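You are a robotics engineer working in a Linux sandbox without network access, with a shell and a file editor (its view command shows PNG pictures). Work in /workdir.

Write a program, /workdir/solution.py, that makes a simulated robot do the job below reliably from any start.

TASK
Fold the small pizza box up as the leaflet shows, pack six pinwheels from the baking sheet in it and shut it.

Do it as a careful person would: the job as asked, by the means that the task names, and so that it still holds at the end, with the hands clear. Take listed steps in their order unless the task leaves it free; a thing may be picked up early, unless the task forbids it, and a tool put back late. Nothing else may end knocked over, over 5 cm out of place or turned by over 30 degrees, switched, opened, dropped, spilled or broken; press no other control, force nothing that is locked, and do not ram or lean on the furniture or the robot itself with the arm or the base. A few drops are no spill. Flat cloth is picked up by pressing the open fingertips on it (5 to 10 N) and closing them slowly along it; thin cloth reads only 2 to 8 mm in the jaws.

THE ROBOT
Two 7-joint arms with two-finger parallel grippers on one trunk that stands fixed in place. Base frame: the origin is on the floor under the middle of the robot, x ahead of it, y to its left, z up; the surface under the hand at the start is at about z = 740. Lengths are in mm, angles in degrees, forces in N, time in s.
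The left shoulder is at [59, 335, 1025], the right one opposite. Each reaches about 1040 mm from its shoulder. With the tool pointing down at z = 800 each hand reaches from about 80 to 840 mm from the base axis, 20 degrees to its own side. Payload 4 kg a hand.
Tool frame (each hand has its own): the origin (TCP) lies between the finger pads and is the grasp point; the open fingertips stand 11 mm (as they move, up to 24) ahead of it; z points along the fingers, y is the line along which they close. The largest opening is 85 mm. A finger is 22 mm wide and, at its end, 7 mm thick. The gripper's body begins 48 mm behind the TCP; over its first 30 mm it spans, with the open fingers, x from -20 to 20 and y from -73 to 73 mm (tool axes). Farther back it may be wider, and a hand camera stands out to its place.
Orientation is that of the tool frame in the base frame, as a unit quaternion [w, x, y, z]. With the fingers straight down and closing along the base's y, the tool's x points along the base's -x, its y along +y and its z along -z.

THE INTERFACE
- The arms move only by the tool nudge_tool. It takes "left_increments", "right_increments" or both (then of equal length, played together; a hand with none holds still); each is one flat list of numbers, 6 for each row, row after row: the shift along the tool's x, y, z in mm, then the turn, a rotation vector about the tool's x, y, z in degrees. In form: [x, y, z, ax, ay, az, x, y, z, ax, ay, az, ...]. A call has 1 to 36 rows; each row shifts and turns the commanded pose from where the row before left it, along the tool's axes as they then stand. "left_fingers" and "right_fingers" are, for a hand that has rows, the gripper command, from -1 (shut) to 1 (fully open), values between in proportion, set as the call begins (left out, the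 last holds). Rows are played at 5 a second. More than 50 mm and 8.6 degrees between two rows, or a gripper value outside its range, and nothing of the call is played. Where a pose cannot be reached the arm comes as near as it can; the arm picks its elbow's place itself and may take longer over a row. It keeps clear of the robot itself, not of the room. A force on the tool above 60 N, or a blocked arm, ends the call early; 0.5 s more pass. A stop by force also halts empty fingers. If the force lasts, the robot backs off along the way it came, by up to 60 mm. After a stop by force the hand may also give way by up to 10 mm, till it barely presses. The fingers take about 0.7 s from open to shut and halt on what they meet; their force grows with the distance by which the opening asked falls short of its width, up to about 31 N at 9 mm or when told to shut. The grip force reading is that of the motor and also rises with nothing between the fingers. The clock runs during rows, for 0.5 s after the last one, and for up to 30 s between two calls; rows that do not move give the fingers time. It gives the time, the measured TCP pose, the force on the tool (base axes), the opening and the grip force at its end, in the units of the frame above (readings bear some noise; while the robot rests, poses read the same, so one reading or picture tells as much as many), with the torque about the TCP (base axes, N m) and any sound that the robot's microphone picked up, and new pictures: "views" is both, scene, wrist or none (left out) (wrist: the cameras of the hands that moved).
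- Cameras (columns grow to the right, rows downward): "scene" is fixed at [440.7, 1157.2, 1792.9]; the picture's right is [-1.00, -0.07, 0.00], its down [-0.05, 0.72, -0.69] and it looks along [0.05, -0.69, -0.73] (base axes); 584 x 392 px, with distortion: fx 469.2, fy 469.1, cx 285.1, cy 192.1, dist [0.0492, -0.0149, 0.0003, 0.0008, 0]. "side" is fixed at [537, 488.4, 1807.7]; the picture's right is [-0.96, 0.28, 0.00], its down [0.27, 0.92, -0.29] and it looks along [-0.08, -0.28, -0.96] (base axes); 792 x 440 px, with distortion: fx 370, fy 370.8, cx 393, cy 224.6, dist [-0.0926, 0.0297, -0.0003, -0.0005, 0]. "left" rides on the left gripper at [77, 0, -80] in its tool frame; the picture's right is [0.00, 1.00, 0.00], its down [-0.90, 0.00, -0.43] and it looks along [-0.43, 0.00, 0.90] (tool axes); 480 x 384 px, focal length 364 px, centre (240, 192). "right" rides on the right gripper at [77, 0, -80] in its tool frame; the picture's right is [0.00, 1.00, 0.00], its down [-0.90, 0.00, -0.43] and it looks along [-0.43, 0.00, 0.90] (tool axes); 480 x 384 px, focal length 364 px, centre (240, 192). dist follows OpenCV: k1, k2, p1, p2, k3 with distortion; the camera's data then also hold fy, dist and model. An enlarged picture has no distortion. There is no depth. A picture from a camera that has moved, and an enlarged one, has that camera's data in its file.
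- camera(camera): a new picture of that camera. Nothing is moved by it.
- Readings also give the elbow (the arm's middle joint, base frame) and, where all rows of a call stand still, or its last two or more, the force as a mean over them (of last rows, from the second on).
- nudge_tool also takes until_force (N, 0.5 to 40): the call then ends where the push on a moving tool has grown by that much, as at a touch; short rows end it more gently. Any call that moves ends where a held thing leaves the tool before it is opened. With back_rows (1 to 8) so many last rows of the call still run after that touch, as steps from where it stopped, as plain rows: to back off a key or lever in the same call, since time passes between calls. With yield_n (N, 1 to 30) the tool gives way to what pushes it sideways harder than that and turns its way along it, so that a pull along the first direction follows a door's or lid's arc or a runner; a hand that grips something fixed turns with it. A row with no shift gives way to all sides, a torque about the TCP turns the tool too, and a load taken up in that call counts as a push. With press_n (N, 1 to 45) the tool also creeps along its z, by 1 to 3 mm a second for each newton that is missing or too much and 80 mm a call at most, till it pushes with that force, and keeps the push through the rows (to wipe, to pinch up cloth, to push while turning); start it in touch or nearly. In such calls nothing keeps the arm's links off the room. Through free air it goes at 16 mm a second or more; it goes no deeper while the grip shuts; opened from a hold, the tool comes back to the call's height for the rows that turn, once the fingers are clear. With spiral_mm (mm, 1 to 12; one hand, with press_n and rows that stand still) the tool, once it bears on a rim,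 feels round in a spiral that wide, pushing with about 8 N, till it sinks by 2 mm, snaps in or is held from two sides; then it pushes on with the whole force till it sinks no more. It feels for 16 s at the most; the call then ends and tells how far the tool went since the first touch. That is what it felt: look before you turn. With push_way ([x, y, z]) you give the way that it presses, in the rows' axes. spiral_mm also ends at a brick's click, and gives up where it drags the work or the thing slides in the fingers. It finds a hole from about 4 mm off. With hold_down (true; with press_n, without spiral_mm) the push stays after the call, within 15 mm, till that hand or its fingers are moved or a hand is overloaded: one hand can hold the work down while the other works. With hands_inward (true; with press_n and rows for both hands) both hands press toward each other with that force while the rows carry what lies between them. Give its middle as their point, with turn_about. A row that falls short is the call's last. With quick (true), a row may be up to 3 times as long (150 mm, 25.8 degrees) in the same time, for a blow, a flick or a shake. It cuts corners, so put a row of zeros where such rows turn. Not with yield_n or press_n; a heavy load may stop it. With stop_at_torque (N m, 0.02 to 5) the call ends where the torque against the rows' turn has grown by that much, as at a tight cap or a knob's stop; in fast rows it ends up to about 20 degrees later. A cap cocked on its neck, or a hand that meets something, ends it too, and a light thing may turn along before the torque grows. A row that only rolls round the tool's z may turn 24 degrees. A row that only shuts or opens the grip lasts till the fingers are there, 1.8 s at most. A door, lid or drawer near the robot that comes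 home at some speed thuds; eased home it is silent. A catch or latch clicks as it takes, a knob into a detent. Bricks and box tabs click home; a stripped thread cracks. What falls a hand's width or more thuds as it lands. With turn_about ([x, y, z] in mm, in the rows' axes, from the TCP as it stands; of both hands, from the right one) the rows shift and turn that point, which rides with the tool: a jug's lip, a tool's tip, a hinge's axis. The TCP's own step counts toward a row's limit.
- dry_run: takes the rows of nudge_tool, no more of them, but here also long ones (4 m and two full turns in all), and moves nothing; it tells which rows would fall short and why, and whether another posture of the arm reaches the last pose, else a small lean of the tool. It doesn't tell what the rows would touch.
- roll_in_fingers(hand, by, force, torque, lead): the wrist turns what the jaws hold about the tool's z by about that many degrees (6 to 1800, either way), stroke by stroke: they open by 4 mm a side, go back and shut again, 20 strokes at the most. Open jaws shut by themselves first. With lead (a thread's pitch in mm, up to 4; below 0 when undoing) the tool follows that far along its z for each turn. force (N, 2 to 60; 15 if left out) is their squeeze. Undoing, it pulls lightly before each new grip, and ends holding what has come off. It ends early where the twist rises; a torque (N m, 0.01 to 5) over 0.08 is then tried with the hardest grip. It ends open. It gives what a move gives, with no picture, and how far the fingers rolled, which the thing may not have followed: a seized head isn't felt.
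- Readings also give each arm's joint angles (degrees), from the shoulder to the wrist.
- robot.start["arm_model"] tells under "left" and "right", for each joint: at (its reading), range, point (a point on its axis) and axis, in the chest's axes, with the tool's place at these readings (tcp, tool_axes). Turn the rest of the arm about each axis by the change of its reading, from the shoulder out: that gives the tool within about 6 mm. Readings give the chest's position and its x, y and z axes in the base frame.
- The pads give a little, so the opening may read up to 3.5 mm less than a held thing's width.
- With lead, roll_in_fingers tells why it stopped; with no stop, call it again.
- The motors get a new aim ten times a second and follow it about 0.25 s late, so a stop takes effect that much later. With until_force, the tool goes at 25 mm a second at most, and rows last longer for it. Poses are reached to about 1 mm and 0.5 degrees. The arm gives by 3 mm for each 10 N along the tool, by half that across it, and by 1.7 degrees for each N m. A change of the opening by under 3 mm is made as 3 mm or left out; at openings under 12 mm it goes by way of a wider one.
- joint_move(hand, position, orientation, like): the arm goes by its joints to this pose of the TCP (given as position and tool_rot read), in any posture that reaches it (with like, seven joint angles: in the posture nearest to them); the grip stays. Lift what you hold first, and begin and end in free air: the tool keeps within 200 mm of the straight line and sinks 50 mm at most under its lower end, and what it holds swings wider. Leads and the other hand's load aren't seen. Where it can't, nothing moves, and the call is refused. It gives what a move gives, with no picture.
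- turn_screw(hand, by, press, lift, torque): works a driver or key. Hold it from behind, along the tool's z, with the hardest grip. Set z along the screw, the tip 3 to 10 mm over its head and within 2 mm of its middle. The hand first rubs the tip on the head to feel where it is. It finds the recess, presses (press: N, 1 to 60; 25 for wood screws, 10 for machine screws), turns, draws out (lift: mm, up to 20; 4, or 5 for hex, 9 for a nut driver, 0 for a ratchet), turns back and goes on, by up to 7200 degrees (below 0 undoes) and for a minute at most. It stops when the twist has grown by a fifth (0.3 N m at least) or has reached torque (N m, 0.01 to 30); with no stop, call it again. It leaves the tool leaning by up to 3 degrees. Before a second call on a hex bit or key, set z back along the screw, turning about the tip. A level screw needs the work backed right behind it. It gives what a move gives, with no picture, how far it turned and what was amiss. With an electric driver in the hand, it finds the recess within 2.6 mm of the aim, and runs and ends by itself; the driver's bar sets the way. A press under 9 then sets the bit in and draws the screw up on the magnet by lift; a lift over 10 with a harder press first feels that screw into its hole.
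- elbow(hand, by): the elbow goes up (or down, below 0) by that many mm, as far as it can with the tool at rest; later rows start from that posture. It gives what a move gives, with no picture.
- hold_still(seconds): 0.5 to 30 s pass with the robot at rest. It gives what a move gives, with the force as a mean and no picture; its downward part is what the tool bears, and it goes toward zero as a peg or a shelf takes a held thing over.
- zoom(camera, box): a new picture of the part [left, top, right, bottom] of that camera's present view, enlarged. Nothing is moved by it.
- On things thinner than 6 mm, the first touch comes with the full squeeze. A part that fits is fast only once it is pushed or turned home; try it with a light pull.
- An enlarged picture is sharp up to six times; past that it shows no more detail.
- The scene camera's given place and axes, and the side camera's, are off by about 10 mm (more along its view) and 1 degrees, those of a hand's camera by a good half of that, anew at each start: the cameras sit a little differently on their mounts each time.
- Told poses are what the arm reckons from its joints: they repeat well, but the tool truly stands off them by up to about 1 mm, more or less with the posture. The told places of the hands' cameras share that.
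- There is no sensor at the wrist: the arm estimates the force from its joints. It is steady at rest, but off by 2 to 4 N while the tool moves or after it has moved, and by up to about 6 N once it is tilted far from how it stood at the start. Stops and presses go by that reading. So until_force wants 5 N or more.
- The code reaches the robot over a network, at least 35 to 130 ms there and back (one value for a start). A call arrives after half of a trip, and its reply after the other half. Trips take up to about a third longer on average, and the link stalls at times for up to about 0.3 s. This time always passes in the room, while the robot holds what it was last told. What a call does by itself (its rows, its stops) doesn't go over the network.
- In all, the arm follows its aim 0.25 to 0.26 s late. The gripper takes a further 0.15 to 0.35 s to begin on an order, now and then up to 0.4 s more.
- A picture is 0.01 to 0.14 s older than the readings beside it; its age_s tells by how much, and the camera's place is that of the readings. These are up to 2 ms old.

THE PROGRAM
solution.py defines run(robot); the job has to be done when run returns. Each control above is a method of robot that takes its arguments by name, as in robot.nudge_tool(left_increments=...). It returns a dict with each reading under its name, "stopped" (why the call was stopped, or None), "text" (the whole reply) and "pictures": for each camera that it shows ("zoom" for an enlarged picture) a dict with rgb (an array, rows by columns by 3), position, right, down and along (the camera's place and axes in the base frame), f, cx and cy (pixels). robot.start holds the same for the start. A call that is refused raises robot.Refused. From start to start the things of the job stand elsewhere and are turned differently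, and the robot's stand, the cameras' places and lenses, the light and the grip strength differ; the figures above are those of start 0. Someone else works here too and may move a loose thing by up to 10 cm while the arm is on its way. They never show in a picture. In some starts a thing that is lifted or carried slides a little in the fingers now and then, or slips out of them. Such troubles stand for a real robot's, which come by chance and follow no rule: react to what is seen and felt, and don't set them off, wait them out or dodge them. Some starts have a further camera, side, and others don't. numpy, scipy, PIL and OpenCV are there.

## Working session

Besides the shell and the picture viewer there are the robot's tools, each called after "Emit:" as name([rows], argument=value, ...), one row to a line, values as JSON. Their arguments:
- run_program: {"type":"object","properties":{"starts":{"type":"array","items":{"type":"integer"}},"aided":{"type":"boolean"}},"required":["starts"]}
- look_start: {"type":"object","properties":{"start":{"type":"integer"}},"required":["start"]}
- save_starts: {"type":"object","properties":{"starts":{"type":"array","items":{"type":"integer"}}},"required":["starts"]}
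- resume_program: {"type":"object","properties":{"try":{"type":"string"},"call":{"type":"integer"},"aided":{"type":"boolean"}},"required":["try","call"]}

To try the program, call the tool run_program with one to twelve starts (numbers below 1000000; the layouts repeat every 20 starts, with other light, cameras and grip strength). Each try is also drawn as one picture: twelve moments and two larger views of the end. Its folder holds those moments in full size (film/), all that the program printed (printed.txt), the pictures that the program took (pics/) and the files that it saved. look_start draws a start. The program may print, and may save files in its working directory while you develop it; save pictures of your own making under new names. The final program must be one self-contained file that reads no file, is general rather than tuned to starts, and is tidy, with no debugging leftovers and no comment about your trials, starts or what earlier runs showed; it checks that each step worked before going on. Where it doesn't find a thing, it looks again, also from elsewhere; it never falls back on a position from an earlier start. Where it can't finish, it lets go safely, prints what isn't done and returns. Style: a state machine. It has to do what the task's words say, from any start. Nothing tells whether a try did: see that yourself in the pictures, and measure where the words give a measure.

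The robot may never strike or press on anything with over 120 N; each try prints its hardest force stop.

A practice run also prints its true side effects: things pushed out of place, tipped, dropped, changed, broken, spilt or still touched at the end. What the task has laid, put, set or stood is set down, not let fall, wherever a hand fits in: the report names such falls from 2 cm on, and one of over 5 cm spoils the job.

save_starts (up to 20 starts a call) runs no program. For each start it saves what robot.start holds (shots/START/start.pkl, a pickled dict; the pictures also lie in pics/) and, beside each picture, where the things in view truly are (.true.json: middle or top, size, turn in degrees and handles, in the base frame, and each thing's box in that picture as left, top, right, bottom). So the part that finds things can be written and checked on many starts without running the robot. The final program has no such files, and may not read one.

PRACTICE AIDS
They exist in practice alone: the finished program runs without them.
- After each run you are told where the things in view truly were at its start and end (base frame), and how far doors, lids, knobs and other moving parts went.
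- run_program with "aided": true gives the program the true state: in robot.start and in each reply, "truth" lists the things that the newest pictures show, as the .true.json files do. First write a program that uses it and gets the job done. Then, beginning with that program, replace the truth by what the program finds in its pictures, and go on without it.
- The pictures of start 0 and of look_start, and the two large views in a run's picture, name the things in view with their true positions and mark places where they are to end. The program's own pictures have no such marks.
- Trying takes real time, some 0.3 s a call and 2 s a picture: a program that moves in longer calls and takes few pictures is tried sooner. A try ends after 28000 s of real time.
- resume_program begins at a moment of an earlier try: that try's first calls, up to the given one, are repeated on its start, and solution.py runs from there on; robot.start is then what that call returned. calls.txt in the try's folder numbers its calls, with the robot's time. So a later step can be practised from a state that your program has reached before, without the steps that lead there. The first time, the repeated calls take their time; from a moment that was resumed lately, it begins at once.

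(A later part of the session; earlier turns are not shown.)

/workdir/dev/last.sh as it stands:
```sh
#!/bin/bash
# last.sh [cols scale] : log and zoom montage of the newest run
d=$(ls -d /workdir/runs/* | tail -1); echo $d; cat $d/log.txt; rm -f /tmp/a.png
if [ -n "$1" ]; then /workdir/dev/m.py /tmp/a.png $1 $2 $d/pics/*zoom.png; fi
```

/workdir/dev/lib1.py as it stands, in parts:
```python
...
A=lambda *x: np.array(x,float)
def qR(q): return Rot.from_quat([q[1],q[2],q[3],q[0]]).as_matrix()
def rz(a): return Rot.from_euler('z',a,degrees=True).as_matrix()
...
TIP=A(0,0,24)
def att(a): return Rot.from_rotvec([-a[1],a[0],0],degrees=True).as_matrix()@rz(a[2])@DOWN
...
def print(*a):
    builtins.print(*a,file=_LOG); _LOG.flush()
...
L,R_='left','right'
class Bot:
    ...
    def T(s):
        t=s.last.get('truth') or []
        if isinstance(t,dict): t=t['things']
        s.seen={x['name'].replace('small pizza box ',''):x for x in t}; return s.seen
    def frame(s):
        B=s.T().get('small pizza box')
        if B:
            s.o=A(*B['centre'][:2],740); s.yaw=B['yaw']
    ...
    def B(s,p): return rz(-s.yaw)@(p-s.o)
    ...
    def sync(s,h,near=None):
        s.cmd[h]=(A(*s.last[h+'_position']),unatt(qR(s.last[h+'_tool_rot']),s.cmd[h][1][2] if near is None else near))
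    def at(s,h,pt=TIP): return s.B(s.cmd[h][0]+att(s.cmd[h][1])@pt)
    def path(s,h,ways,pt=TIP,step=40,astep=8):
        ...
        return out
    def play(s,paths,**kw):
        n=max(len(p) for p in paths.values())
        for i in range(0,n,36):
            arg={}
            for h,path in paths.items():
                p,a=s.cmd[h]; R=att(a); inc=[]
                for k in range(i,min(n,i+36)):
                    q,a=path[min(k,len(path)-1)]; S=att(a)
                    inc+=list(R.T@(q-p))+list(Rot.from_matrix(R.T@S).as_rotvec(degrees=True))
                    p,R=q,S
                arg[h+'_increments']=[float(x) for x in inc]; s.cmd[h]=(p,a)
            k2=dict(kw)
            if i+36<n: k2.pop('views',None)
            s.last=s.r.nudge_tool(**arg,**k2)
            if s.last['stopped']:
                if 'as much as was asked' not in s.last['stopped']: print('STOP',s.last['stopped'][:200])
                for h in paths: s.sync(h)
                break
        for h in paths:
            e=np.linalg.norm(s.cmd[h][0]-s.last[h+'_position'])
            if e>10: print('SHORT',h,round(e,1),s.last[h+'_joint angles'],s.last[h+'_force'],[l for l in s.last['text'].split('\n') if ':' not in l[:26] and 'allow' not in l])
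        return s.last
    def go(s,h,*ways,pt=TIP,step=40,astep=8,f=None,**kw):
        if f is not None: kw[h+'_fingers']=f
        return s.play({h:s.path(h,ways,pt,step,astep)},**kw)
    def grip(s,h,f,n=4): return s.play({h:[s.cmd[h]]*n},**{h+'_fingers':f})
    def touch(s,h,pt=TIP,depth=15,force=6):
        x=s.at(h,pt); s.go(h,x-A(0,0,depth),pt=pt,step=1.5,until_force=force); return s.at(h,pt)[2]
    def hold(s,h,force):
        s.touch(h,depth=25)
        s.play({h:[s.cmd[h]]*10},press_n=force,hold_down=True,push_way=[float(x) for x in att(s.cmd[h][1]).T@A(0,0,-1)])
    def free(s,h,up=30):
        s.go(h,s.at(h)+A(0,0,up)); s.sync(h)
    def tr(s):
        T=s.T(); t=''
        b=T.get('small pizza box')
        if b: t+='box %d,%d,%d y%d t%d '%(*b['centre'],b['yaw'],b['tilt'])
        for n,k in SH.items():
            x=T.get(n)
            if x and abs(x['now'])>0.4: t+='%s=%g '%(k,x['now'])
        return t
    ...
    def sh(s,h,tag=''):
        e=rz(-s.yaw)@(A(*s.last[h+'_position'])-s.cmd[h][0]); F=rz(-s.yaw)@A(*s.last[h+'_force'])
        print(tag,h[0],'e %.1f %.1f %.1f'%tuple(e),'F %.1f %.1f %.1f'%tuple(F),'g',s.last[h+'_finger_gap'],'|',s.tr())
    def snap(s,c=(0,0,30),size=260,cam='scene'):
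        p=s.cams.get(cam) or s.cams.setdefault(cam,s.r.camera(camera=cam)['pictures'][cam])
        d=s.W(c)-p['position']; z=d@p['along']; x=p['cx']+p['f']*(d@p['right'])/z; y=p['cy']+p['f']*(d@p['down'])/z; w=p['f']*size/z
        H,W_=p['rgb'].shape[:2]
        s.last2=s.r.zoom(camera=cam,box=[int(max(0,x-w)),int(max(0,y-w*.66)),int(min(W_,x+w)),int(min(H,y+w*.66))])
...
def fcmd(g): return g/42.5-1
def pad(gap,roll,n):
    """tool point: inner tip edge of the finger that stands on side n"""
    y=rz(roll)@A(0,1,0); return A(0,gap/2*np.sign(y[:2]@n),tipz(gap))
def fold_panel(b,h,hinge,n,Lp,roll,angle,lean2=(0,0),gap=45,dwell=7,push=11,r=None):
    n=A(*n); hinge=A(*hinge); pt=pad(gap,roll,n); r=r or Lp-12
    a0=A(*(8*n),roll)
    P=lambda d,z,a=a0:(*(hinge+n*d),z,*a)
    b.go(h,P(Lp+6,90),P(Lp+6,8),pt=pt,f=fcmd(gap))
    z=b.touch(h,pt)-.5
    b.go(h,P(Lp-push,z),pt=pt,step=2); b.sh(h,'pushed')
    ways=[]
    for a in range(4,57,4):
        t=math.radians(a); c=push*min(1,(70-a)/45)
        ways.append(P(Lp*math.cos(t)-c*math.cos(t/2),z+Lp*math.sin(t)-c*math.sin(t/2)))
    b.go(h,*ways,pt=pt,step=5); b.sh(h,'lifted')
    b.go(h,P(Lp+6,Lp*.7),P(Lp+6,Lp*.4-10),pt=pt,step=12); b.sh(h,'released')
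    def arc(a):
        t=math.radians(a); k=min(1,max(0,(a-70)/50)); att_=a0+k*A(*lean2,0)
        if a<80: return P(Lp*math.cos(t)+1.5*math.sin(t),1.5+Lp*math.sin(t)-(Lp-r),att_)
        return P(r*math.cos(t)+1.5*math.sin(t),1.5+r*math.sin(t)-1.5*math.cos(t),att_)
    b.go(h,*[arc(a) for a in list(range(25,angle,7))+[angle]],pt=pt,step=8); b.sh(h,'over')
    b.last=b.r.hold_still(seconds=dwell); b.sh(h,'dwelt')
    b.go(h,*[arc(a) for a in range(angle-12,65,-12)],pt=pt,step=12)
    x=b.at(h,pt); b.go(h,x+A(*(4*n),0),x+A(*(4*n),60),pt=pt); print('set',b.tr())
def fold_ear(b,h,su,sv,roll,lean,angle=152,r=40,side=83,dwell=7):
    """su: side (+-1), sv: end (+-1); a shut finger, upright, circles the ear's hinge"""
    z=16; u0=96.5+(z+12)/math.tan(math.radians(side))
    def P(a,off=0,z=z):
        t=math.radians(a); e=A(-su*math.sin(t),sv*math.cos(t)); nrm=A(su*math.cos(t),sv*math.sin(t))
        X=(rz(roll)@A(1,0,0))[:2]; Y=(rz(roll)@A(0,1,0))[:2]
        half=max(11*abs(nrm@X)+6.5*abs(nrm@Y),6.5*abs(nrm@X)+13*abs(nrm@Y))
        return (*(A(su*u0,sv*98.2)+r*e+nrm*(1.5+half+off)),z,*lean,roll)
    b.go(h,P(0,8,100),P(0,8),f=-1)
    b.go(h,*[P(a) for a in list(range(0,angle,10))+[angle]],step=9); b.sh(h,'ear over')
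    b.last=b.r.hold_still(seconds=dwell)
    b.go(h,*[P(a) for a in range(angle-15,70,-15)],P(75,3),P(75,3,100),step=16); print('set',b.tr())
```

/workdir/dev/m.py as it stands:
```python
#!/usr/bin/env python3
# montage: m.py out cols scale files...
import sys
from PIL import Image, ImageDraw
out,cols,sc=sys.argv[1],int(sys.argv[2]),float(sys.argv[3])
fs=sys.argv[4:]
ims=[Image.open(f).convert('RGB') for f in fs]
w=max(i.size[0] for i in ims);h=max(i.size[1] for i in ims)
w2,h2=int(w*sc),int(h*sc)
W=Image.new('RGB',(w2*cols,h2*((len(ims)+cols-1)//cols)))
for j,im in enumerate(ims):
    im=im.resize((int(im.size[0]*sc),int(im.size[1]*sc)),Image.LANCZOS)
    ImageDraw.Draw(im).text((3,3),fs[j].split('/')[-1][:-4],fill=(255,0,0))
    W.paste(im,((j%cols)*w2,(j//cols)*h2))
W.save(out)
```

```bash
cd /workdir && cat dev/lib1.py > solution.py && cat >> solution.py <<'E'
def way(b,h,d): return [float(x) for x in att(b.cmd[h][1]).T@rz(b.yaw)@A(*d)]
def meas(b,h,pt): return b.B(A(*b.last[h+'_position'])+qR(b.last[h+'_tool_rot'])@pt)
def show(b,h,pt,tag):
    F=rz(-b.yaw)@A(*b.last[h+'_force']); print(tag,'t%.1f'%b.last['time_s'],'x %.1f %.1f %.1f'%tuple(meas(b,h,pt)),'F %.1f %.1f %.1f'%tuple(F),b.tr())
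def scoop(b,h,hinge,n,Lp,roll,N=14,lean=5):
    n=A(*n); hinge=A(*hinge); pt=pad(85,roll,n); a0=A(*(lean*n),roll)
    P=lambda d,z,a=a0:(*(hinge+n*d),z,*a)
    b.go(h,P(Lp+6,90),P(Lp+6,8),pt=pt,f=1)
    z=b.touch(h,pt); show(b,h,pt,'touch')
    b.go(h,P(Lp,z),pt=pt,step=2); show(b,h,pt,'edge')
    w=way(b,h,(*-n,0))
    b.play({h:[b.cmd[h]]*8},press_n=N,push_way=w); show(b,h,pt,'press')
    print([l for l in b.last['text'].split('\n')][-6:])
    for i in range(7):
        b.go(h,b.at(h,pt)+A(0,0,3.99),pt=pt,step=1,press_n=N,push_way=w); show(b,h,pt,'up')
    b.go(h,b.at(h,pt)+A(*(40*n),0),pt=pt,step=10); b.sync(h); show(b,h,pt,'back')
    b.go(h,b.at(h,pt)+A(0,0,80),pt=pt)
def run(robot):
    b=Bot(robot)
    b.go(R_,(-40,-40,150,-10,-30,-20),(-40,-40,15),f=-1); b.hold(R_,40)
    b.go(L,(120,40,220,6,0,270),views='both'); b.frame()
    scoop(b,L,(96.5,-10),(1,0),49.6,270)
    b.free(R_,60); b.go(R_,(-100,-150,180,0,0,-90))
    b.go(L,(30,40,150,10,30,270),(30,40,15),f=-1); b.hold(L,40); b.frame()
    scoop(b,R_,(-96.5,0),(-1,0),49.6,-90)
E
```

```text
(no output)
```

Emit:
run_program(starts=[7], aided=true)

```text
start 7: the program ran to its end; ended at 71 s after 35 calls; force stops 0; side effects: pizzabox is still touched; picture: runs/015_start7/film.png
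truly, at the start (base frame, mm): small pizza box middle [453.0, 176.0, 741.0], turned 0.0 degrees; pinwheel middle [374.0, -187.0, 755.0], turned 144.0 degrees; small pizza box inside top [453.0, 178.0, 743.0], turned 0.0 degrees; pinwheel middle [408.0, -294.0, 755.0], turned 133.0 degrees; pinwheel middle [480.0, -151.0, 755.0], turned -162.0 degrees; pinwheel middle [444.0, -222.0, 755.0], turned -23.0 degrees; pinwheel middle [338.0, -259.0, 755.0], turned -109.0 degrees; pinwheel middle [410.0, -116.0, 755.0], turned -106.0 degrees; small pizza box right front ear middle [574.0, 48.0, 741.0], turned to -0.0 degrees (shut 90.0, open 0.0); small pizza box right side middle [575.0, 176.0, 741.0], turned to 0.0 degrees (shut 90.0, open 0.0); small pizza box front wall middle [453.0, 50.0, 741.0], turned to -0.0 degrees (shut 90.0, open 0.0); small pizza box wall top middle [452.0, 22.0, 741.0], turned to -0.0 degrees (shut 90.0, open 0.0); small pizza box inner wall middle [452.0, -5.0, 741.0], turned to 0.0 degrees (shut 90.0, open 0.0); pizza box leaflet middle [775.0, 113.0, 873.0], turned -94.0 degrees; baking sheet middle [409.0, -205.0, 744.0], turned 153.0 degrees; box of yellow cornmeal middle [835.0, -330.0, 825.0], turned -100.0 degrees
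truly, at the end (base frame, mm): small pizza box middle [460.0, 178.0, 741.0], turned 0.0 degrees; pinwheel middle [374.0, -187.0, 755.0], turned 144.0 degrees; small pizza box inside top [460.0, 180.0, 743.0], turned 0.0 degrees; pinwheel middle [408.0, -294.0, 755.0], turned 133.0 degrees; pinwheel middle [480.0, -151.0, 755.0], turned -162.0 degrees; pinwheel middle [444.0, -222.0, 755.0], turned -23.0 degrees; pinwheel middle [338.0, -259.0, 755.0], turned -109.0 degrees; pinwheel middle [410.0, -116.0, 755.0], turned -106.0 degrees; small pizza box back wall middle [459.0, 305.0, 742.0], turned to 0.0 degrees (shut 90.0, open 0.0); small pizza box right side middle [580.0, 179.0, 748.0], turned to 14.6 degrees (shut 90.0, open 0.0); small pizza box right back ear middle [579.0, 305.0, 748.0], turned to 0.0 degrees (shut 90.0, open 0.0); small pizza box left side middle [339.0, 178.0, 744.0], turned to 6.9 degrees (shut 90.0, open 0.0); small pizza box left back ear middle [338.0, 303.0, 744.0], turned to 0.1 degrees (shut 90.0, open 0.0); small pizza box left front ear middle [340.0, 50.0, 744.0], turned to 0.0 degrees (shut 90.0, open 0.0); small pizza box front wall middle [461.0, 52.0, 742.0], turned to 0.1 degrees (shut 90.0, open 0.0); small pizza box right front ear middle [581.0, 52.0, 748.0], turned to 0.0 degrees (shut 90.0, open 0.0)
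truly, parts that move: small pizza box right front ear turns from 90 (shut) to 0 (open) degrees: -0 at the start, -0 to -0 on the way, 0 at the end; small pizza box right side turns from 90 (shut) to 0 (open) degrees: 0 at the start, 0 to 39.6 on the way, 14.6 at the end; small pizza box front wall turns from 90 (shut) to 0 (open) degrees: -0 at the start, -0 to 0.1 on the way, 0.1 at the end; small pizza box wall top turns from 90 (shut) to 0 (open) degrees: -0 at the start, -0 to -0 on the way, -0 at the end; small pizza box inner wall turns from 90 (shut) to 0 (open) degrees: 0 at the start, 0 to 0 on the way, -0 at the end; small pizza box left side turns from 90 (shut) to 0 (open) degrees: 0 at the start, 0 to 24.6 on the way, 6.9 at the end; small pizza box left front ear turns from 90 (shut) to 0 (open) degrees: -0 at the start, -0 to -0 on the way, 0 at the end; small pizza box back wall turns from 90 (shut) to 0 (open) degrees: -0 at the start, -0 to -0 on the way, 0 at the end
```

```bash
cd /workdir && dev/last.sh
```

```text
/workdir/runs/015_start7
touch t22.0 x 152.5 -10.4 0.4 F -1.4 1.2 0.5 box 455,178,741 y0 t0 
edge t23.4 x 144.9 -9.7 0.5 F 0.2 1.5 0.7 box 455,178,741 y0 t0 
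press t25.6 x 143.9 -8.4 3.4 F 13.6 1.0 -1.5 box 454,179,741 y0 t0 RS=3.3 
['right_finger_force: 27.8', 'right_joint angles: [39.2, 46.8, -8.4, 112.1, 46.1, -11.8, 69.2]', 'right_elbow: [300.9, -141.1, 1313.9]', "left joints allow a turn about the tool's z of: [320.0, -110.0]", 'chest position: [-0.6, -0.3, 1024.9]', 'chest axes: [[1.0, 0.0, 0.0004], [0.0, 1.0, 0.0004], [-0.0004, -0.0004, 1.0]]']
up t27.0 x 143.3 -8.0 6.5 F 13.2 0.5 -3.0 box 454,179,741 y0 t0 RS=7.3 
up t28.4 x 142.4 -7.8 10.8 F 13.3 0.6 -3.7 box 454,179,741 y0 t0 RS=12 
up t29.8 x 141.4 -7.4 14.2 F 12.2 -0.5 -4.0 box 454,179,741 y0 t0 RS=16.3 
up t31.2 x 139.8 -7.4 18.4 F 13.4 -0.2 -3.5 box 454,179,741 y0 t0 RS=21.6 
up t32.8 x 138.0 -7.4 22.5 F 12.4 0.0 -3.7 box 454,179,741 y0 t0 RS=26.9 
SHORT left 11.5 [32.3, 49.6, 26.3, 86.9, -25.8, 54.3, -87.2] [11.0, 1.2, -2.0] []
up t34.2 x 135.3 -7.3 27.3 F 11.0 1.2 -2.0 box 454,179,741 y0 t0 RS=33 
SHORT left 15.0 [32.6, 48.9, 26.5, 87.5, -25.7, 54.3, -87.3] [10.9, 1.4, -1.0] []
up t35.6 x 131.7 -7.6 31.6 F 10.9 1.4 -1.0 box 454,179,741 y0 t0 RS=39.6 
SHORT left 21.5 [30.1, 52.9, 26.3, 78.7, -25.6, 59.8, -88.0] [-2.1, 0.1, -1.3] []
back t37.0 x 164.4 -9.3 28.1 F -2.1 0.1 -1.3 box 454,179,741 y0 t0 RS=14.6 
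SHORT right 24.3 [30.4, 43.5, -21.5, 110.4, 50.7, -0.1, 66.7] [-1.2, 0.3, 0.2] []
touch t54.6 x -153.3 -0.8 0.4 F -2.5 0.2 -0.3 box 454,179,741 y0 t0 RS=14.6 
edge t56.8 x -146.2 0.5 0.0 F -1.0 -0.1 2.0 box 454,179,741 y0 t0 RS=14.6 
press t59.0 x -142.9 0.1 -0.1 F -12.1 -1.6 3.7 box 456,179,741 y0 t0 RS=14.6 
['right_finger_force: 0.6', 'right_joint angles: [50.8, 56.8, -21.5, 76.3, 28.3, 50.6, 9.2]', 'right_elbow: [285.9, -62.0, 1257.0]', "right joints allow a turn about the tool's z of: [240.0, -190.0]", 'chest position: [-1.1, -0.4, 1024.8]', 'chest axes: [[1.0, 0.0, 0.001], [0.0, 1.0, 0.0003], [-0.001, -0.0003, 1.0]]']
up t60.4 x -140.8 -0.1 0.9 F -12.3 -1.3 0.6 box 458,179,741 y0 t0 LS=0.9 RS=14.6 
up t61.8 x -140.0 -0.3 4.1 F -12.3 -1.8 0.5 box 458,179,741 y0 t0 LS=4.9 RS=14.6 
up t63.2 x -138.8 -0.5 7.9 F -13.8 -3.5 -0.3 box 459,179,741 y0 t0 LS=9.2 RS=14.6 
SHORT right 10.4 [50.4, 56.0, -21.8, 75.5, 28.0, 52.2, 10.0] [-14.6, -2.5, -2.1] []
up t64.6 x -137.6 -0.7 11.2 F -14.6 -2.5 -2.1 box 459,179,741 y0 t0 LS=13.2 RS=14.6 
SHORT right 11.0 [50.3, 55.6, -21.8, 75.3, 27.9, 52.8, 10.2] [-12.4, -1.4, -2.4] []
up t66.0 x -136.2 -1.0 16.3 F -12.4 -1.4 -2.4 box 460,178,741 y0 t0 LS=19.3 RS=14.6 
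SHORT right 13.3 [50.0, 55.3, -22.0, 75.0, 27.7, 53.3, 10.6] [-13.5, -0.5, -0.8] []
up t67.5 x -133.8 -1.0 20.5 F -13.5 -0.5 -0.8 box 460,178,741 y0 t0 LS=24.6 RS=14.6 
SHORT right 24.2 [49.5, 54.9, -21.8, 74.2, 27.8, 53.7, 10.9] [-2.4, 0.3, 1.4] []
up t68.9 x -121.9 -0.3 26.9 F -2.4 0.3 1.4 box 460,178,741 y0 t0 LS=6.9 RS=14.6 
SHORT right 23.8 [52.8, 52.8, -21.2, 79.0, 27.9, 51.4, 6.3] [-1.1, 0.2, 1.9] []
back t70.3 x -162.2 0.3 27.4 F -1.1 0.2 1.9 box 460,178,741 y0 t0 LS=6.9 RS=14.6 
```

```bash
cd /workdir
python3 - <<'E'
s=open('/workdir/dev/lib1.py').read()
i=s.index('def fold_panel'); j=s.index('def fold_ear')
new='''def way(b,h,d): return [float(x) for x in att(b.cmd[h][1]).T@rz(b.yaw)@A(*d)]
def meas(b,h,pt=TIP): return b.B(A(*b.last[h+'_position'])+qR(b.last[h+'_tool_rot'])@pt)
def force(b,h): return rz(-b.yaw)@A(*b.last[h+'_force'])
def show(b,h,pt,tag): print(tag,'t%.0f'%b.last['time_s'],'x %.1f %.1f %.1f'%tuple(meas(b,h,pt)),'F %.1f %.1f %.1f'%tuple(force(b,h)),b.tr())
def scoop(b,h,edge,n,roll,gap=60,N=18,lean=5,rise=28,side=(0,0)):
    n=A(*n); edge=A(*edge); pt=pad(gap,roll,n); a0=A(*(lean*n+side),roll)
    P=lambda d,z:(*(edge+n*d),z,*a0)
    b.go(h,P(8,80),P(8,8),pt=pt,f=fcmd(gap))
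    z=b.touch(h,pt)
    b.go(h,P(0,z),pt=pt,step=2)
    w=way(b,h,(*-n,0))
    b.play({h:[b.cmd[h]]*8},press_n=N,push_way=w,quiet=1); show(b,h,pt,'press')
    b.go(h,b.at(h,pt)+A(0,0,rise),pt=pt,step=1.2,press_n=N,push_way=w,quiet=1); show(b,h,pt,'up')
    x=meas(b,h,pt)
    b.go(h,b.at(h,pt)+A(*(25*n),0),pt=pt,step=8,quiet=1); b.sync(h); show(b,h,pt,'back')
    return x
def overfold(b,h,hinge,n,Lp,roll,angle,lean2=(0,0),gap=60,dwell=7,r=None,lean=5,a_from=12):
    n=A(*n); hinge=A(*hinge); pt=pad(gap,roll,n); r=r or Lp-12; a0=A(*(lean*n),roll)
    P=lambda d,z,a=a0:(*(hinge+n*d),z,*a)
    def arc(a):
        t=math.radians(a); k=min(1,max(0,(a-70)/50)); att_=a0+k*A(*lean2,0)
        if a<80: return P(Lp*math.cos(t)+1.5*math.sin(t)-5*(80-a)/70,max(2,1.5+Lp*math.sin(t)-(Lp-r)),att_)
        return P(r*math.cos(t)+1.5*math.sin(t),1.5+r*math.sin(t)-1.5*math.cos(t),att_)
    b.go(h,P(Lp+8,15),P(Lp+8,2),pt=pt,step=10,f=fcmd(gap))
    b.go(h,*[arc(a) for a in list(range(a_from,angle,7))+[angle]],pt=pt,step=8); show(b,h,pt,'over')
    b.last=b.r.hold_still(seconds=dwell)
    b.go(h,*[arc(a) for a in range(angle-12,65,-12)],pt=pt,step=12)
    x=b.at(h,pt); b.go(h,x+A(*(4*n),0),x+A(*(4*n),60),pt=pt); print('set',b.tr())
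def fold_panel(b,h,hinge,n,Lp,roll,angle,lean2=(0,0),**kw):
    scoop(b,h,A(*hinge)+A(*n)*Lp,n,roll); b.frame()
    overfold(b,h,hinge,n,Lp,roll,angle,lean2,**kw); b.frame()
'''
s=s[:i]+new+s[j:]
s=s.replace("def play(s,paths,**kw):","def play(s,paths,quiet=0,**kw):").replace("if e>10: print('SHORT'","if e>10 and not quiet: print('SHORT'")
open('/workdir/dev/lib1.py','w').write(s)
E
cat dev/lib1.py > solution.py && cat >> solution.py <<'E'
def run(robot):
    b=Bot(robot)
    b.go(R_,(-40,-40,150,-10,-30,-20),(-40,-40,15),f=-1); b.hold(R_,40); b.sh(R_)
    b.go(L,(120,40,220,6,0,270),views='both'); b.frame()
    fold_panel(b,L,(96.5,-10),(1,0),49.6,270,141,lean2=(8,15))
    b.free(R_,60); b.go(R_,(-100,-150,180,0,0,-90))
    b.go(L,(30,20,150,10,30,270),(30,20,15),f=-1); b.hold(L,40); b.frame(); b.sh(L)
    fold_panel(b,R_,(-96.5,0),(-1,0),49.6,-90,141,lean2=(-8,-15)); b.frame()
    b.go(R_,(-60,-160,150,0,0,-90),views='both'); b.snap()
    fold_ear(b,R_,-1,-1,-90,(0,-5)); b.frame()
    fold_ear(b,R_,1,-1,-90,(0,-5))
    b.go(R_,(0,-260,200,0,0,-90),views='both')
    b.snap()
E
```

```text
(no output)
```

Emit:
run_program(starts=[7], aided=true)

```text
start 7: the program ran to its end; ended at 131 s after 43 calls; force stops 0; side effects: pizzabox is still touched; picture: runs/016_start7/film.png
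truly, at the start (base frame, mm): small pizza box middle [453.0, 176.0, 741.0], turned 0.0 degrees; pinwheel middle [374.0, -187.0, 755.0], turned 144.0 degrees; small pizza box inside top [453.0, 178.0, 743.0], turned 0.0 degrees; pinwheel middle [408.0, -294.0, 755.0], turned 133.0 degrees; pinwheel middle [480.0, -151.0, 755.0], turned -162.0 degrees; pinwheel middle [444.0, -222.0, 755.0], turned -23.0 degrees; pinwheel middle [338.0, -259.0, 755.0], turned -109.0 degrees; pinwheel middle [410.0, -116.0, 755.0], turned -106.0 degrees; small pizza box right front ear middle [574.0, 48.0, 741.0], turned to -0.0 degrees (shut 90.0, open 0.0); small pizza box right side middle [575.0, 176.0, 741.0], turned to 0.0 degrees (shut 90.0, open 0.0); small pizza box front wall middle [453.0, 50.0, 741.0], turned to -0.0 degrees (shut 90.0, open 0.0); small pizza box wall top middle [452.0, 22.0, 741.0], turned to -0.0 degrees (shut 90.0, open 0.0); small pizza box inner wall middle [452.0, -5.0, 741.0], turned to 0.0 degrees (shut 90.0, open 0.0); pizza box leaflet middle [775.0, 113.0, 873.0], turned -94.0 degrees; baking sheet middle [409.0, -205.0, 744.0], turned 153.0 degrees; box of yellow cornmeal middle [835.0, -330.0, 825.0], turned -100.0 degrees
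truly, at the end (base frame, mm): small pizza box middle [461.0, 179.0, 741.0], turned 0.0 degrees; pinwheel middle [374.0, -187.0, 755.0], turned 144.0 degrees; small pizza box inside top [461.0, 180.0, 743.0], turned 0.0 degrees; pinwheel middle [408.0, -294.0, 755.0], turned 133.0 degrees; pinwheel middle [480.0, -151.0, 755.0], turned -162.0 degrees; pinwheel middle [444.0, -222.0, 755.0], turned -23.0 degrees; pinwheel middle [338.0, -259.0, 755.0], turned -109.0 degrees; pinwheel middle [410.0, -116.0, 755.0], turned -106.0 degrees; small pizza box right side middle [564.0, 179.0, 765.0], turned to 74.9 degrees (shut 90.0, open 0.0); small pizza box back wall middle [460.0, 305.0, 741.0], turned to 0.0 degrees (shut 90.0, open 0.0); small pizza box right back ear middle [564.0, 305.0, 765.0], turned to -1.4 degrees (shut 90.0, open 0.0); small pizza box right front ear middle [537.0, 79.0, 773.0], turned to 86.6 degrees (shut 90.0, open 0.0); small pizza box left side middle [358.0, 178.0, 765.0], turned to 75.7 degrees (shut 90.0, open 0.0); small pizza box left back ear middle [357.0, 304.0, 765.0], turned to -1.3 degrees (shut 90.0, open 0.0); small pizza box front wall middle [462.0, 52.0, 742.0], turned to 0.0 degrees (shut 90.0, open 0.0); small pizza box left front ear middle [388.0, 79.0, 772.0], turned to 88.6 degrees (shut 90.0, open 0.0)
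truly, parts that move: small pizza box right front ear turns from 90 (shut) to 0 (open) degrees: -0 at the start, -1.4 to 147.2 on the way, 86.6 at the end; small pizza box right side turns from 90 (shut) to 0 (open) degrees: 0 at the start, 0 to 135 on the way, 74.9 at the end; small pizza box front wall turns from 90 (shut) to 0 (open) degrees: -0 at the start, -0 to -0 on the way, 0 at the end; small pizza box wall top turns from 90 (shut) to 0 (open) degrees: -0 at the start, -0 to -0 on the way, -0 at the end; small pizza box inner wall turns from 90 (shut) to 0 (open) degrees: 0 at the start, 0 to 0 on the way, -0 at the end; small pizza box left side turns from 90 (shut) to 0 (open) degrees: 0 at the start, 0 to 135.4 on the way, 75.7 at the end; small pizza box left front ear turns from 90 (shut) to 0 (open) degrees: -0 at the start, -2 to 150.2 on the way, 88.6 at the end; small pizza box back wall turns from 90 (shut) to 0 (open) degrees: -0 at the start, -0 to -0 on the way, 0 at the end
```

```bash
cd /workdir && dev/last.sh 2 0.7
```

```text
/workdir/runs/016_start7
 r e 0.7 1.0 -1.9 F -8.7 -10.3 39.1 g 0.0 | box 454,178,741 y0 t0 
press t25 x 142.2 -8.3 4.1 F 18.0 0.6 -3.5 box 454,179,741 y0 t0 RS=4.6 
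up t31 x 126.7 -7.6 35.2 F 13.9 0.0 3.3 box 454,180,741 y0 t0 RS=46.7 
back t32 x 141.9 -9.4 28.5 F -3.3 -0.2 -0.3 box 454,180,741 y0 t0 RS=18.9 
over t38 x 70.1 -10.2 31.4 F 2.8 -1.9 6.1 box 454,180,741 y0 t0 RS=134.4 
set box 454,180,741 y0 t0 RS=79.2 RFE=-1.4 RBE=-1.4 
SHORT right 24.7 [30.5, 43.5, -21.2, 110.7, 50.8, -0.8, 66.7] [-1.1, 0.8, 1.4] []
 l e 0.2 0.0 -1.2 F -7.8 2.8 40.7 g 0.0 | box 454,179,741 y0 t0 RS=79.2 RFE=-1.4 RBE=-1.4 
press t69 x -138.7 -0.7 -0.1 F -14.8 -0.7 2.5 box 459,179,741 y0 t0 RS=79.1 RFE=-1.4 RBE=-1.4 
up t75 x -127.2 -0.7 28.4 F -14.8 -3.0 3.6 box 461,179,741 y0 t0 LS=35.6 RS=79.1 RFE=-1.4 RBE=-1.4 
back t76 x -140.1 -0.8 29.4 F -1.7 0.2 0.6 box 461,179,741 y0 t0 LS=12.1 RS=79.1 RFE=-1.4 RBE=-1.4 
over t82 x -70.6 2.3 29.7 F -5.0 2.8 6.2 box 461,179,741 y0 t0 LS=134.7 RS=79.1 LFE=-0.7 LBE=-0.7 RBE=-1.4 
set box 461,179,741 y0 t0 LS=79.5 RS=79.1 LFE=-1.3 RFE=-1.4 LBE=-1.3 RBE=-1.4 
ear over r e -0.2 0.7 -1.4 F -1.1 -0.9 0.5 g 0.0 | box 461,179,741 y0 t0 LS=76.1 RS=79.1 LFE=150.2 RBE=-1.4 
set box 461,179,741 y0 t0 LS=75.7 RS=79.1 LFE=88.7 RBE=-1.4 
ear over r e -0.6 0.8 -1.2 F -1.7 0.5 0.8 g 0.0 | box 461,179,741 y0 t0 LS=75.7 RS=75.6 RFE=147.2 RBE=-1.4 
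set box 461,179,741 y0 t0 LS=75.7 RS=74.9 RFE=86.6 RBE=-1.4 
```

View /tmp/a.png

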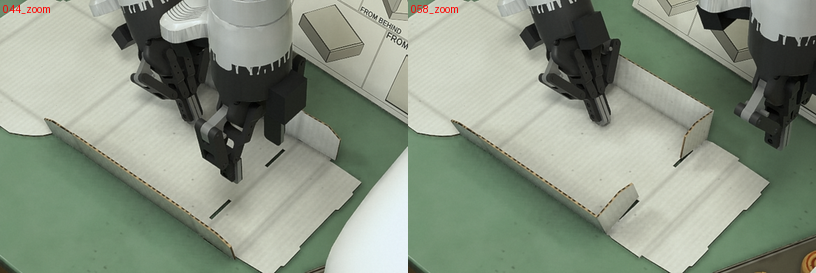

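```bash
cd /workdir && tail -n 5 runs/016_start7/calls.txt | cut -c1-200
```

```text
39 118.9 s nudge_tool
40 126.5 s hold_still
41 129.6 s nudge_tool
42 131.2 s nudge_tool
43 131.3 s zoom
```

```bash
cd /workdir
cat >> dev/lib1.py <<'E'
def dirn(a): return A(-math.cos(math.radians(a)),math.sin(math.radians(a)))
def chain(al,ph,r):
    return A(-101.6,1.5)+49.1*dirn(al)+6.6*dirn(al+ph/2)+r*dirn(al+ph)+1.5*dirn(al+ph-90)
def front_up(b,h,u,roll,gap=60):
    scoop(b,h,(u,-204),(0,-1),roll,gap=gap,N=12,rise=45); b.frame()
    pt=pad(gap,roll,A(0,-1)); a0=(0,-5,roll)
    P=lambda x,a=a0:(u,x[0],x[1],*a)
    b.go(h,P((-212,30)),P((-212,3)),pt=pt,step=10)
    w=[P(chain(a,a*.25,46.7)+A(4,-12)) for a in range(8,66,6)]
    b.go(h,*w,pt=pt,step=12); show(b,h,pt,'A1')
    b.go(h,*[P(chain(a,a*.25,35)) for a in (72,78,84,90)],pt=pt,step=10); show(b,h,pt,'A2')
    b.go(h,*[P(chain(91,p,35),(0,-15,roll)) for p in (35,50,65,80,90)],pt=pt,step=10); show(b,h,pt,'A3')
    b.last=b.r.hold_still(seconds=6); b.snap((0,-100,30),180)
    b.go(h,*[P(chain(90,p,35),(0,-15,roll)) for p in (70,50,30)],P((-140,110)),pt=pt,step=15); show(b,h,pt,'A4')
E
cat dev/lib1.py > solution.py && cat >> solution.py <<'E'
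def run(robot):
    b=Bot(robot)
    b.go(R_,(0,-230,150,0,-5,0),views='both'); b.frame()
    front_up(b,R_,15,0)
    b.snap((0,-100,30),180)
E
```

```text
(no output)
```

Emit:
resume_program(try="runs/016_start7", call=42, aided=true)

```text
start 7: the program ran to its end; ended at 173 s after 16 calls; force stops 0; side effects: pizzabox is still touched; picture: runs/017_start7/film.png
truly, at the start (base frame, mm): small pizza box middle [453.0, 176.0, 741.0], turned 0.0 degrees; pinwheel middle [374.0, -187.0, 755.0], turned 144.0 degrees; small pizza box inside top [453.0, 178.0, 743.0], turned 0.0 degrees; pinwheel middle [408.0, -294.0, 755.0], turned 133.0 degrees; pinwheel middle [480.0, -151.0, 755.0], turned -162.0 degrees; pinwheel middle [444.0, -222.0, 755.0], turned -23.0 degrees; pinwheel middle [338.0, -259.0, 755.0], turned -109.0 degrees; pinwheel middle [410.0, -116.0, 755.0], turned -106.0 degrees; small pizza box right front ear middle [574.0, 48.0, 741.0], turned to -0.0 degrees (shut 90.0, open 0.0); small pizza box right side middle [575.0, 176.0, 741.0], turned to 0.0 degrees (shut 90.0, open 0.0); small pizza box front wall middle [453.0, 50.0, 741.0], turned to -0.0 degrees (shut 90.0, open 0.0); small pizza box wall top middle [452.0, 22.0, 741.0], turned to -0.0 degrees (shut 90.0, open 0.0); small pizza box inner wall middle [452.0, -5.0, 741.0], turned to 0.0 degrees (shut 90.0, open 0.0); pizza box leaflet middle [775.0, 113.0, 873.0], turned -94.0 degrees; baking sheet middle [409.0, -205.0, 744.0], turned 153.0 degrees; box of yellow cornmeal middle [835.0, -330.0, 825.0], turned -100.0 degrees
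truly, at the end (base frame, mm): small pizza box middle [461.0, 179.0, 741.0], turned 0.0 degrees; pinwheel middle [374.0, -187.0, 755.0], turned 144.0 degrees; small pizza box inside top [461.0, 181.0, 743.0], turned 0.0 degrees; pinwheel middle [408.0, -294.0, 755.0], turned 133.0 degrees; pinwheel middle [480.0, -151.0, 755.0], turned -162.0 degrees; pinwheel middle [444.0, -222.0, 755.0], turned -23.0 degrees; pinwheel middle [338.0, -259.0, 755.0], turned -109.0 degrees; pinwheel middle [410.0, -116.0, 755.0], turned -106.0 degrees; small pizza box right side middle [564.0, 180.0, 765.0], turned to 74.9 degrees (shut 90.0, open 0.0); small pizza box back wall middle [460.0, 305.0, 741.0], turned to 0.0 degrees (shut 90.0, open 0.0); small pizza box right back ear middle [564.0, 305.0, 765.0], turned to -1.4 degrees (shut 90.0, open 0.0); small pizza box right front ear middle [536.0, 80.0, 773.0], turned to 86.6 degrees (shut 90.0, open 0.0); small pizza box front wall middle [462.0, 53.0, 742.0], turned to 0.2 degrees (shut 90.0, open 0.0); small pizza box left front ear middle [388.0, 79.0, 773.0], turned to 88.6 degrees (shut 90.0, open 0.0); small pizza box wall top middle [462.0, 25.0, 742.0], turned to 5.6 degrees (shut 90.0, open 0.0); small pizza box left side middle [358.0, 178.0, 765.0], turned to 75.7 degrees (shut 90.0, open 0.0)
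truly, parts that move: small pizza box right front ear turns from 90 (shut) to 0 (open) degrees: -0 at the start, -1.4 to 147.2 on the way, 86.6 at the end; small pizza box right side turns from 90 (shut) to 0 (open) degrees: 0 at the start, 0 to 135 on the way, 74.9 at the end; small pizza box front wall turns from 90 (shut) to 0 (open) degrees: -0 at the start, -0 to 10 on the way, 0.2 at the end; small pizza box wall top turns from 90 (shut) to 0 (open) degrees: -0 at the start, -0 to 21.4 on the way, 5.6 at the end; small pizza box inner wall turns from 90 (shut) to 0 (open) degrees: 0 at the start, -1.5 to 14.3 on the way, -1.5 at the end; small pizza box left side turns from 90 (shut) to 0 (open) degrees: 0 at the start, 0 to 135.4 on the way, 75.7 at the end; small pizza box left front ear turns from 90 (shut) to 0 (open) degrees: -0 at the start, -2 to 150.2 on the way, 88.6 at the end; small pizza box back wall turns from 90 (shut) to 0 (open) degrees: -0 at the start, -0 to -0 on the way, 0 at the end
```

```bash
cd /workdir && dev/last.sh 2 0.7
```

```text
/workdir/runs/017_start7
press t144 x 14.8 -202.9 -0.0 F -1.5 -12.9 4.1 box 461,179,741 y0 t0 RS=74.9 LFE=88.6 RFE=86.6 RBE=-1.4 
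up t152 x 14.6 -186.9 45.6 F -1.4 -7.4 3.5 box 461,179,741 y0 t0 RS=74.9 LFE=88.6 RFE=86.6 RBE=-1.4 FW=9.8 WT=21.4 IW=14.3 
back t154 x 14.2 -206.2 44.9 F 0.0 0.2 -0.9 box 461,179,741 y0 t0 RS=74.9 LFE=88.6 RFE=86.6 RBE=-1.4 WT=3.8 IW=-1.1 
A1 t159 x 14.8 -133.9 84.7 F -1.5 -0.7 1.2 box 461,179,741 y0 t0 RS=74.9 LFE=88.6 RFE=86.6 RBE=-1.4 WT=5.6 IW=-1.5 
A2 t162 x 14.8 -88.5 89.6 F -2.5 -0.5 1.8 box 461,179,741 y0 t0 LS=75.7 RS=74.9 LFE=88.6 RFE=86.6 RBE=-1.4 WT=5.6 
A3 t164 x 14.9 -60.8 56.1 F -2.0 -0.7 0.4 box 461,179,741 y0 t0 LS=75.7 RS=74.9 LFE=88.6 RFE=86.6 RBE=-1.4 WT=5.6 
A4 t172 x 14.9 -139.9 111.1 F -2.9 2.0 -0.7 box 461,179,741 y0 t0 LS=75.7 RS=74.9 LFE=88.6 RFE=86.6 RBE=-1.4 WT=5.6 
```

View /tmp/a.png

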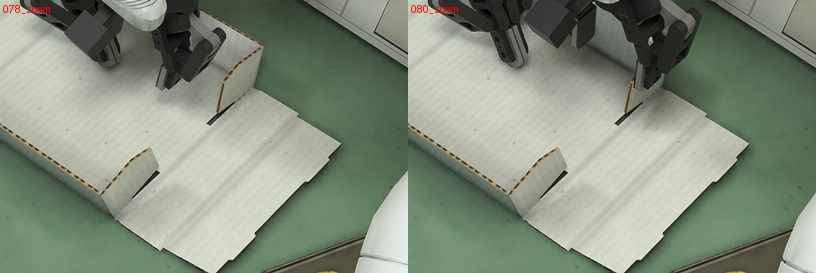

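```bash
cd /workdir && python3 - <<'E'
s=open('/workdir/dev/lib1.py').read()
s=s.replace("gap=gap,N=12,rise=45)","gap=gap,N=12,rise=70)")
s=s.replace("b.go(h,b.at(h,pt)+A(*(25*n),0),pt=pt,step=8,quiet=1)","b.go(h,b.at(h,pt)+A(*(max(25,rise*.8)*n),-rise*.3),pt=pt,step=8,quiet=1)")
s=s.replace("w=[P(chain(a,a*.25,46.7)+A(4,-12)) for a in range(8,66,6)]","w=[P(chain(a,10+a*.35,46.7)+A(4,-12)) for a in range(6,56,6)]")
s=s.replace("P(chain(a,a*.25,35)) for a in (72,78,84,90)","P(chain(a,30,35)) for a in (60,66,72,78,84,90)")
open('/workdir/dev/lib1.py','w').write(s)
E
cat dev/lib1.py > solution.py && cat >> solution.py <<'E'
def run(robot):
    b=Bot(robot)
    b.go(R_,(0,-230,150,0,-5,0),views='both'); b.frame()
    front_up(b,R_,15,0)
    b.snap((0,-100,30),180)
E
```

```text
(no output)
```

Emit:
resume_program(try="runs/016_start7", call=42, aided=true)

```text
start 7: the program ran to its end; ended at 179 s after 16 calls; force stops 0; side effects: pizzabox is still touched; picture: runs/018_start7/film.png
truly, at the start (base frame, mm): small pizza box middle [453.0, 176.0, 741.0], turned 0.0 degrees; pinwheel middle [374.0, -187.0, 755.0], turned 144.0 degrees; small pizza box inside top [453.0, 178.0, 743.0], turned 0.0 degrees; pinwheel middle [408.0, -294.0, 755.0], turned 133.0 degrees; pinwheel middle [480.0, -151.0, 755.0], turned -162.0 degrees; pinwheel middle [444.0, -222.0, 755.0], turned -23.0 degrees; pinwheel middle [338.0, -259.0, 755.0], turned -109.0 degrees; pinwheel middle [410.0, -116.0, 755.0], turned -106.0 degrees; small pizza box right front ear middle [574.0, 48.0, 741.0], turned to -0.0 degrees (shut 90.0, open 0.0); small pizza box right side middle [575.0, 176.0, 741.0], turned to 0.0 degrees (shut 90.0, open 0.0); small pizza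 box front wall middle [453.0, 50.0, 741.0], turned to -0.0 degrees (shut 90.0, open 0.0); small pizza box wall top middle [452.0, 22.0, 741.0], turned to -0.0 degrees (shut 90.0, open 0.0); small pizza box inner wall middle [452.0, -5.0, 741.0], turned to 0.0 degrees (shut 90.0, open 0.0); pizza box leaflet middle [775.0, 113.0, 873.0], turned -94.0 degrees; baking sheet middle [409.0, -205.0, 744.0], turned 153.0 degrees; box of yellow cornmeal middle [835.0, -330.0, 825.0], turned -100.0 degrees
truly, at the end (base frame, mm): small pizza box middle [461.0, 179.0, 741.0], turned 0.0 degrees; small pizza box inside top [461.0, 181.0, 743.0], turned 0.0 degrees; pinwheel middle [408.0, -294.0, 755.0], turned 133.0 degrees; pinwheel middle [480.0, -151.0, 755.0], turned -162.0 degrees; pinwheel middle [444.0, -222.0, 755.0], turned -23.0 degrees; pinwheel middle [338.0, -259.0, 755.0], turned -109.0 degrees; pinwheel middle [410.0, -116.0, 755.0], turned -106.0 degrees; small pizza box inner wall middle [462.0, 46.0, 812.0], turned to 1.4 degrees (shut 90.0, open 0.0); small pizza box right side middle [562.0, 180.0, 766.0], turned to 79.4 degrees (shut 90.0, open 0.0); small pizza box wall top middle [462.0, 48.0, 784.0], turned to 32.3 degrees (shut 90.0, open 0.0); small pizza box back wall middle [460.0, 305.0, 741.0], turned to 0.0 degrees (shut 90.0, open 0.0); small pizza box front wall middle [462.0, 62.0, 761.0], turned to 53.0 degrees (shut 90.0, open 0.0); small pizza box right back ear middle [562.0, 305.0, 765.0], turned to -1.4 degrees (shut 90.0, open 0.0); small pizza box right front ear middle [534.0, 80.0, 771.0], turned to 86.7 degrees (shut 90.0, open 0.0); small pizza box left front ear middle [390.0, 80.0, 771.0], turned to 88.7 degrees (shut 90.0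, open 0.0); small pizza box left side middle [360.0, 178.0, 766.0], turned to 79.5 degrees (shut 90.0, open 0.0)
truly, parts that move: small pizza box right front ear turns from 90 (shut) to 0 (open) degrees: -0 at the start, -0 to 116.6 on the way, 86.7 at the end; small pizza box right side turns from 90 (shut) to 0 (open) degrees: 0 at the start, 0 to 79.6 on the way, 79.4 at the end; small pizza box front wall turns from 90 (shut) to 0 (open) degrees: -0 at the start, -0 to 94.7 on the way, 53 at the end; small pizza box wall top turns from 90 (shut) to 0 (open) degrees: -0 at the start, -0 to 59.9 on the way, 32.3 at the end; small pizza box inner wall turns from 90 (shut) to 0 (open) degrees: 0 at the start, -1.4 to 14.7 on the way, 1.4 at the end; small pizza box back wall turns from 90 (shut) to 0 (open) degrees: 0 at the start, 0 to 0 on the way, 0 at the end; small pizza box right back ear turns from 90 (shut) to 0 (open) degrees: -1.4 at the start, -1.4 to -1.4 on the way, -1.4 at the end; small pizza box left side turns from 90 (shut) to 0 (open) degrees: 75.7 at the start, 75.7 to 79.5 on the way, 79.5 at the end
```

```bash
cd /workdir && dev/last.sh 2 0.7
```

```text
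/workdir/runs/018_start7
press t144 x 14.9 -202.9 0.0 F -1.3 -12.2 3.7 box 461,179,741 y0 t0 RS=74.9 LFE=88.6 RFE=86.6 RBE=-1.4 
up t156 x 14.0 -104.1 71.0 F -2.3 -1.1 -0.7 box 461,179,741 y0 t0 RS=74.9 LFE=88.6 RFE=86.6 RBE=-1.4 WT=13.1 IW=-1.4 
back t159 x 13.8 -160.4 50.8 F -1.2 0.3 0.8 box 461,179,741 y0 t0 RS=74.9 LFE=88.6 RFE=86.6 RBE=-1.4 WT=13.1 IW=-1.4 
A1 t165 x 15.1 -137.7 82.0 F -1.4 -4.0 3.3 box 461,179,741 y0 t0 RS=74.9 LFE=88.6 RFE=86.6 RBE=-1.4 FW=41.5 WT=39.8 IW=11.8 
A2 t167 x 15.0 -83.3 88.8 F -2.9 -2.4 2.9 box 461,179,741 y0 t0 RS=74.9 LFE=88.6 RFE=86.6 RBE=-1.4 FW=78.8 WT=37.8 IW=10.2 
A3 t169 x 15.8 -63.5 60.7 F -2.8 -4.1 8.1 box 461,179,741 y0 t0 RS=78.4 LFE=114.9 RFE=114.8 RBE=-1.4 FW=94.7 WT=54.3 IW=14.7 
A4 t179 x 15.6 -140.9 109.2 F -1.5 0.5 1.4 box 461,179,741 y0 t0 RS=79.4 LFE=88.7 RFE=86.7 RBE=-1.4 FW=53 WT=32.3 IW=1.4 
```

View /tmp/a.png

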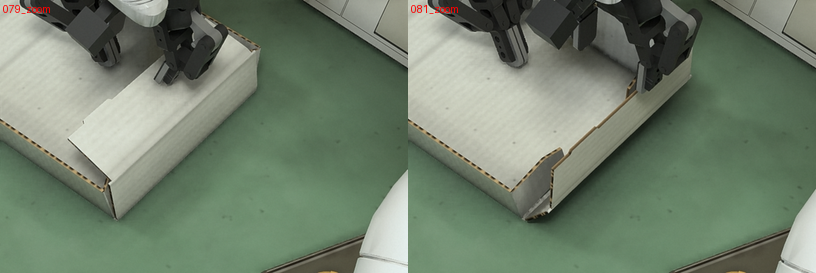

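```bash
cd /workdir && tail -n 2 runs/018_start7/calls.txt; cat >> dev/lib1.py <<'E'
def roll_over(b,h,u,roll,gap=35,lam=25,r=25):
    pt=pad(gap,roll,A(0,1))
    P=lambda x,l=lam:(u,x[0],x[1],0,-l,roll)
    def Q(al,ph,l=lam):
        x=chain(al,ph,r)
        if al+ph<180-l: x=x-6.5*A(math.cos(math.radians(l)),math.sin(math.radians(l)))*min(1,(180-l-al-ph)/25)
        return P(x,l)
    b.go(h,P((-165,110)),P((-160,66)),pt=pt,f=fcmd(gap),step=20)
    b.go(h,*[Q(a,35) for a in (50,60,70,80,90)],pt=pt,step=10); show(b,h,pt,'B1')
    b.go(h,*[Q(90,p) for p in (50,65,80,90)],pt=pt,step=5); show(b,h,pt,'B2')
    T=lambda z,l:(u,-103,z,0,-l,roll); ptt=pad(gap,roll,A(0,-1))
    for z,l in ((36,22),(31,16),(27,8),(25,0)):
        b.go(h,T(z,l),pt=ptt,step=3,astep=3); show(b,h,ptt,'B3')
    b.snap((0,-100,30),160)
    for g in (24,14,0):
        ptt=pad(max(g,9),roll,A(0,-1))
        b.play({h:b.path(h,[T(24,0)],ptt)+b.path(h,[T(24,0)],ptt)[-1:]*4},**{h+'_fingers':fcmd(g)}); show(b,h,ptt,'B4 g%s f%s %s'%(b.last[h+'_finger_gap'],b.last[h+'_finger_force'],[l for l in b.last['text'].split('\n') if 'ound' in l or 'click' in l]))
    b.snap((0,-100,30),160)
    b.grip(h,fcmd(30)); show(b,h,ptt,'open')
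    b.go(h,(u,-98,120),views='both'); show(b,h,ptt,'up')
E
cat dev/lib1.py > solution.py && cat >> solution.py <<'E'
def run(robot):
    b=Bot(robot)
    b.go(R_,(0,-130,150,0,-15,0),views='both'); b.frame()
    roll_over(b,R_,0,0)
    b.snap((0,-100,30),160)
E
```

```text
57 178.8 s nudge_tool
58 178.9 s zoom
```

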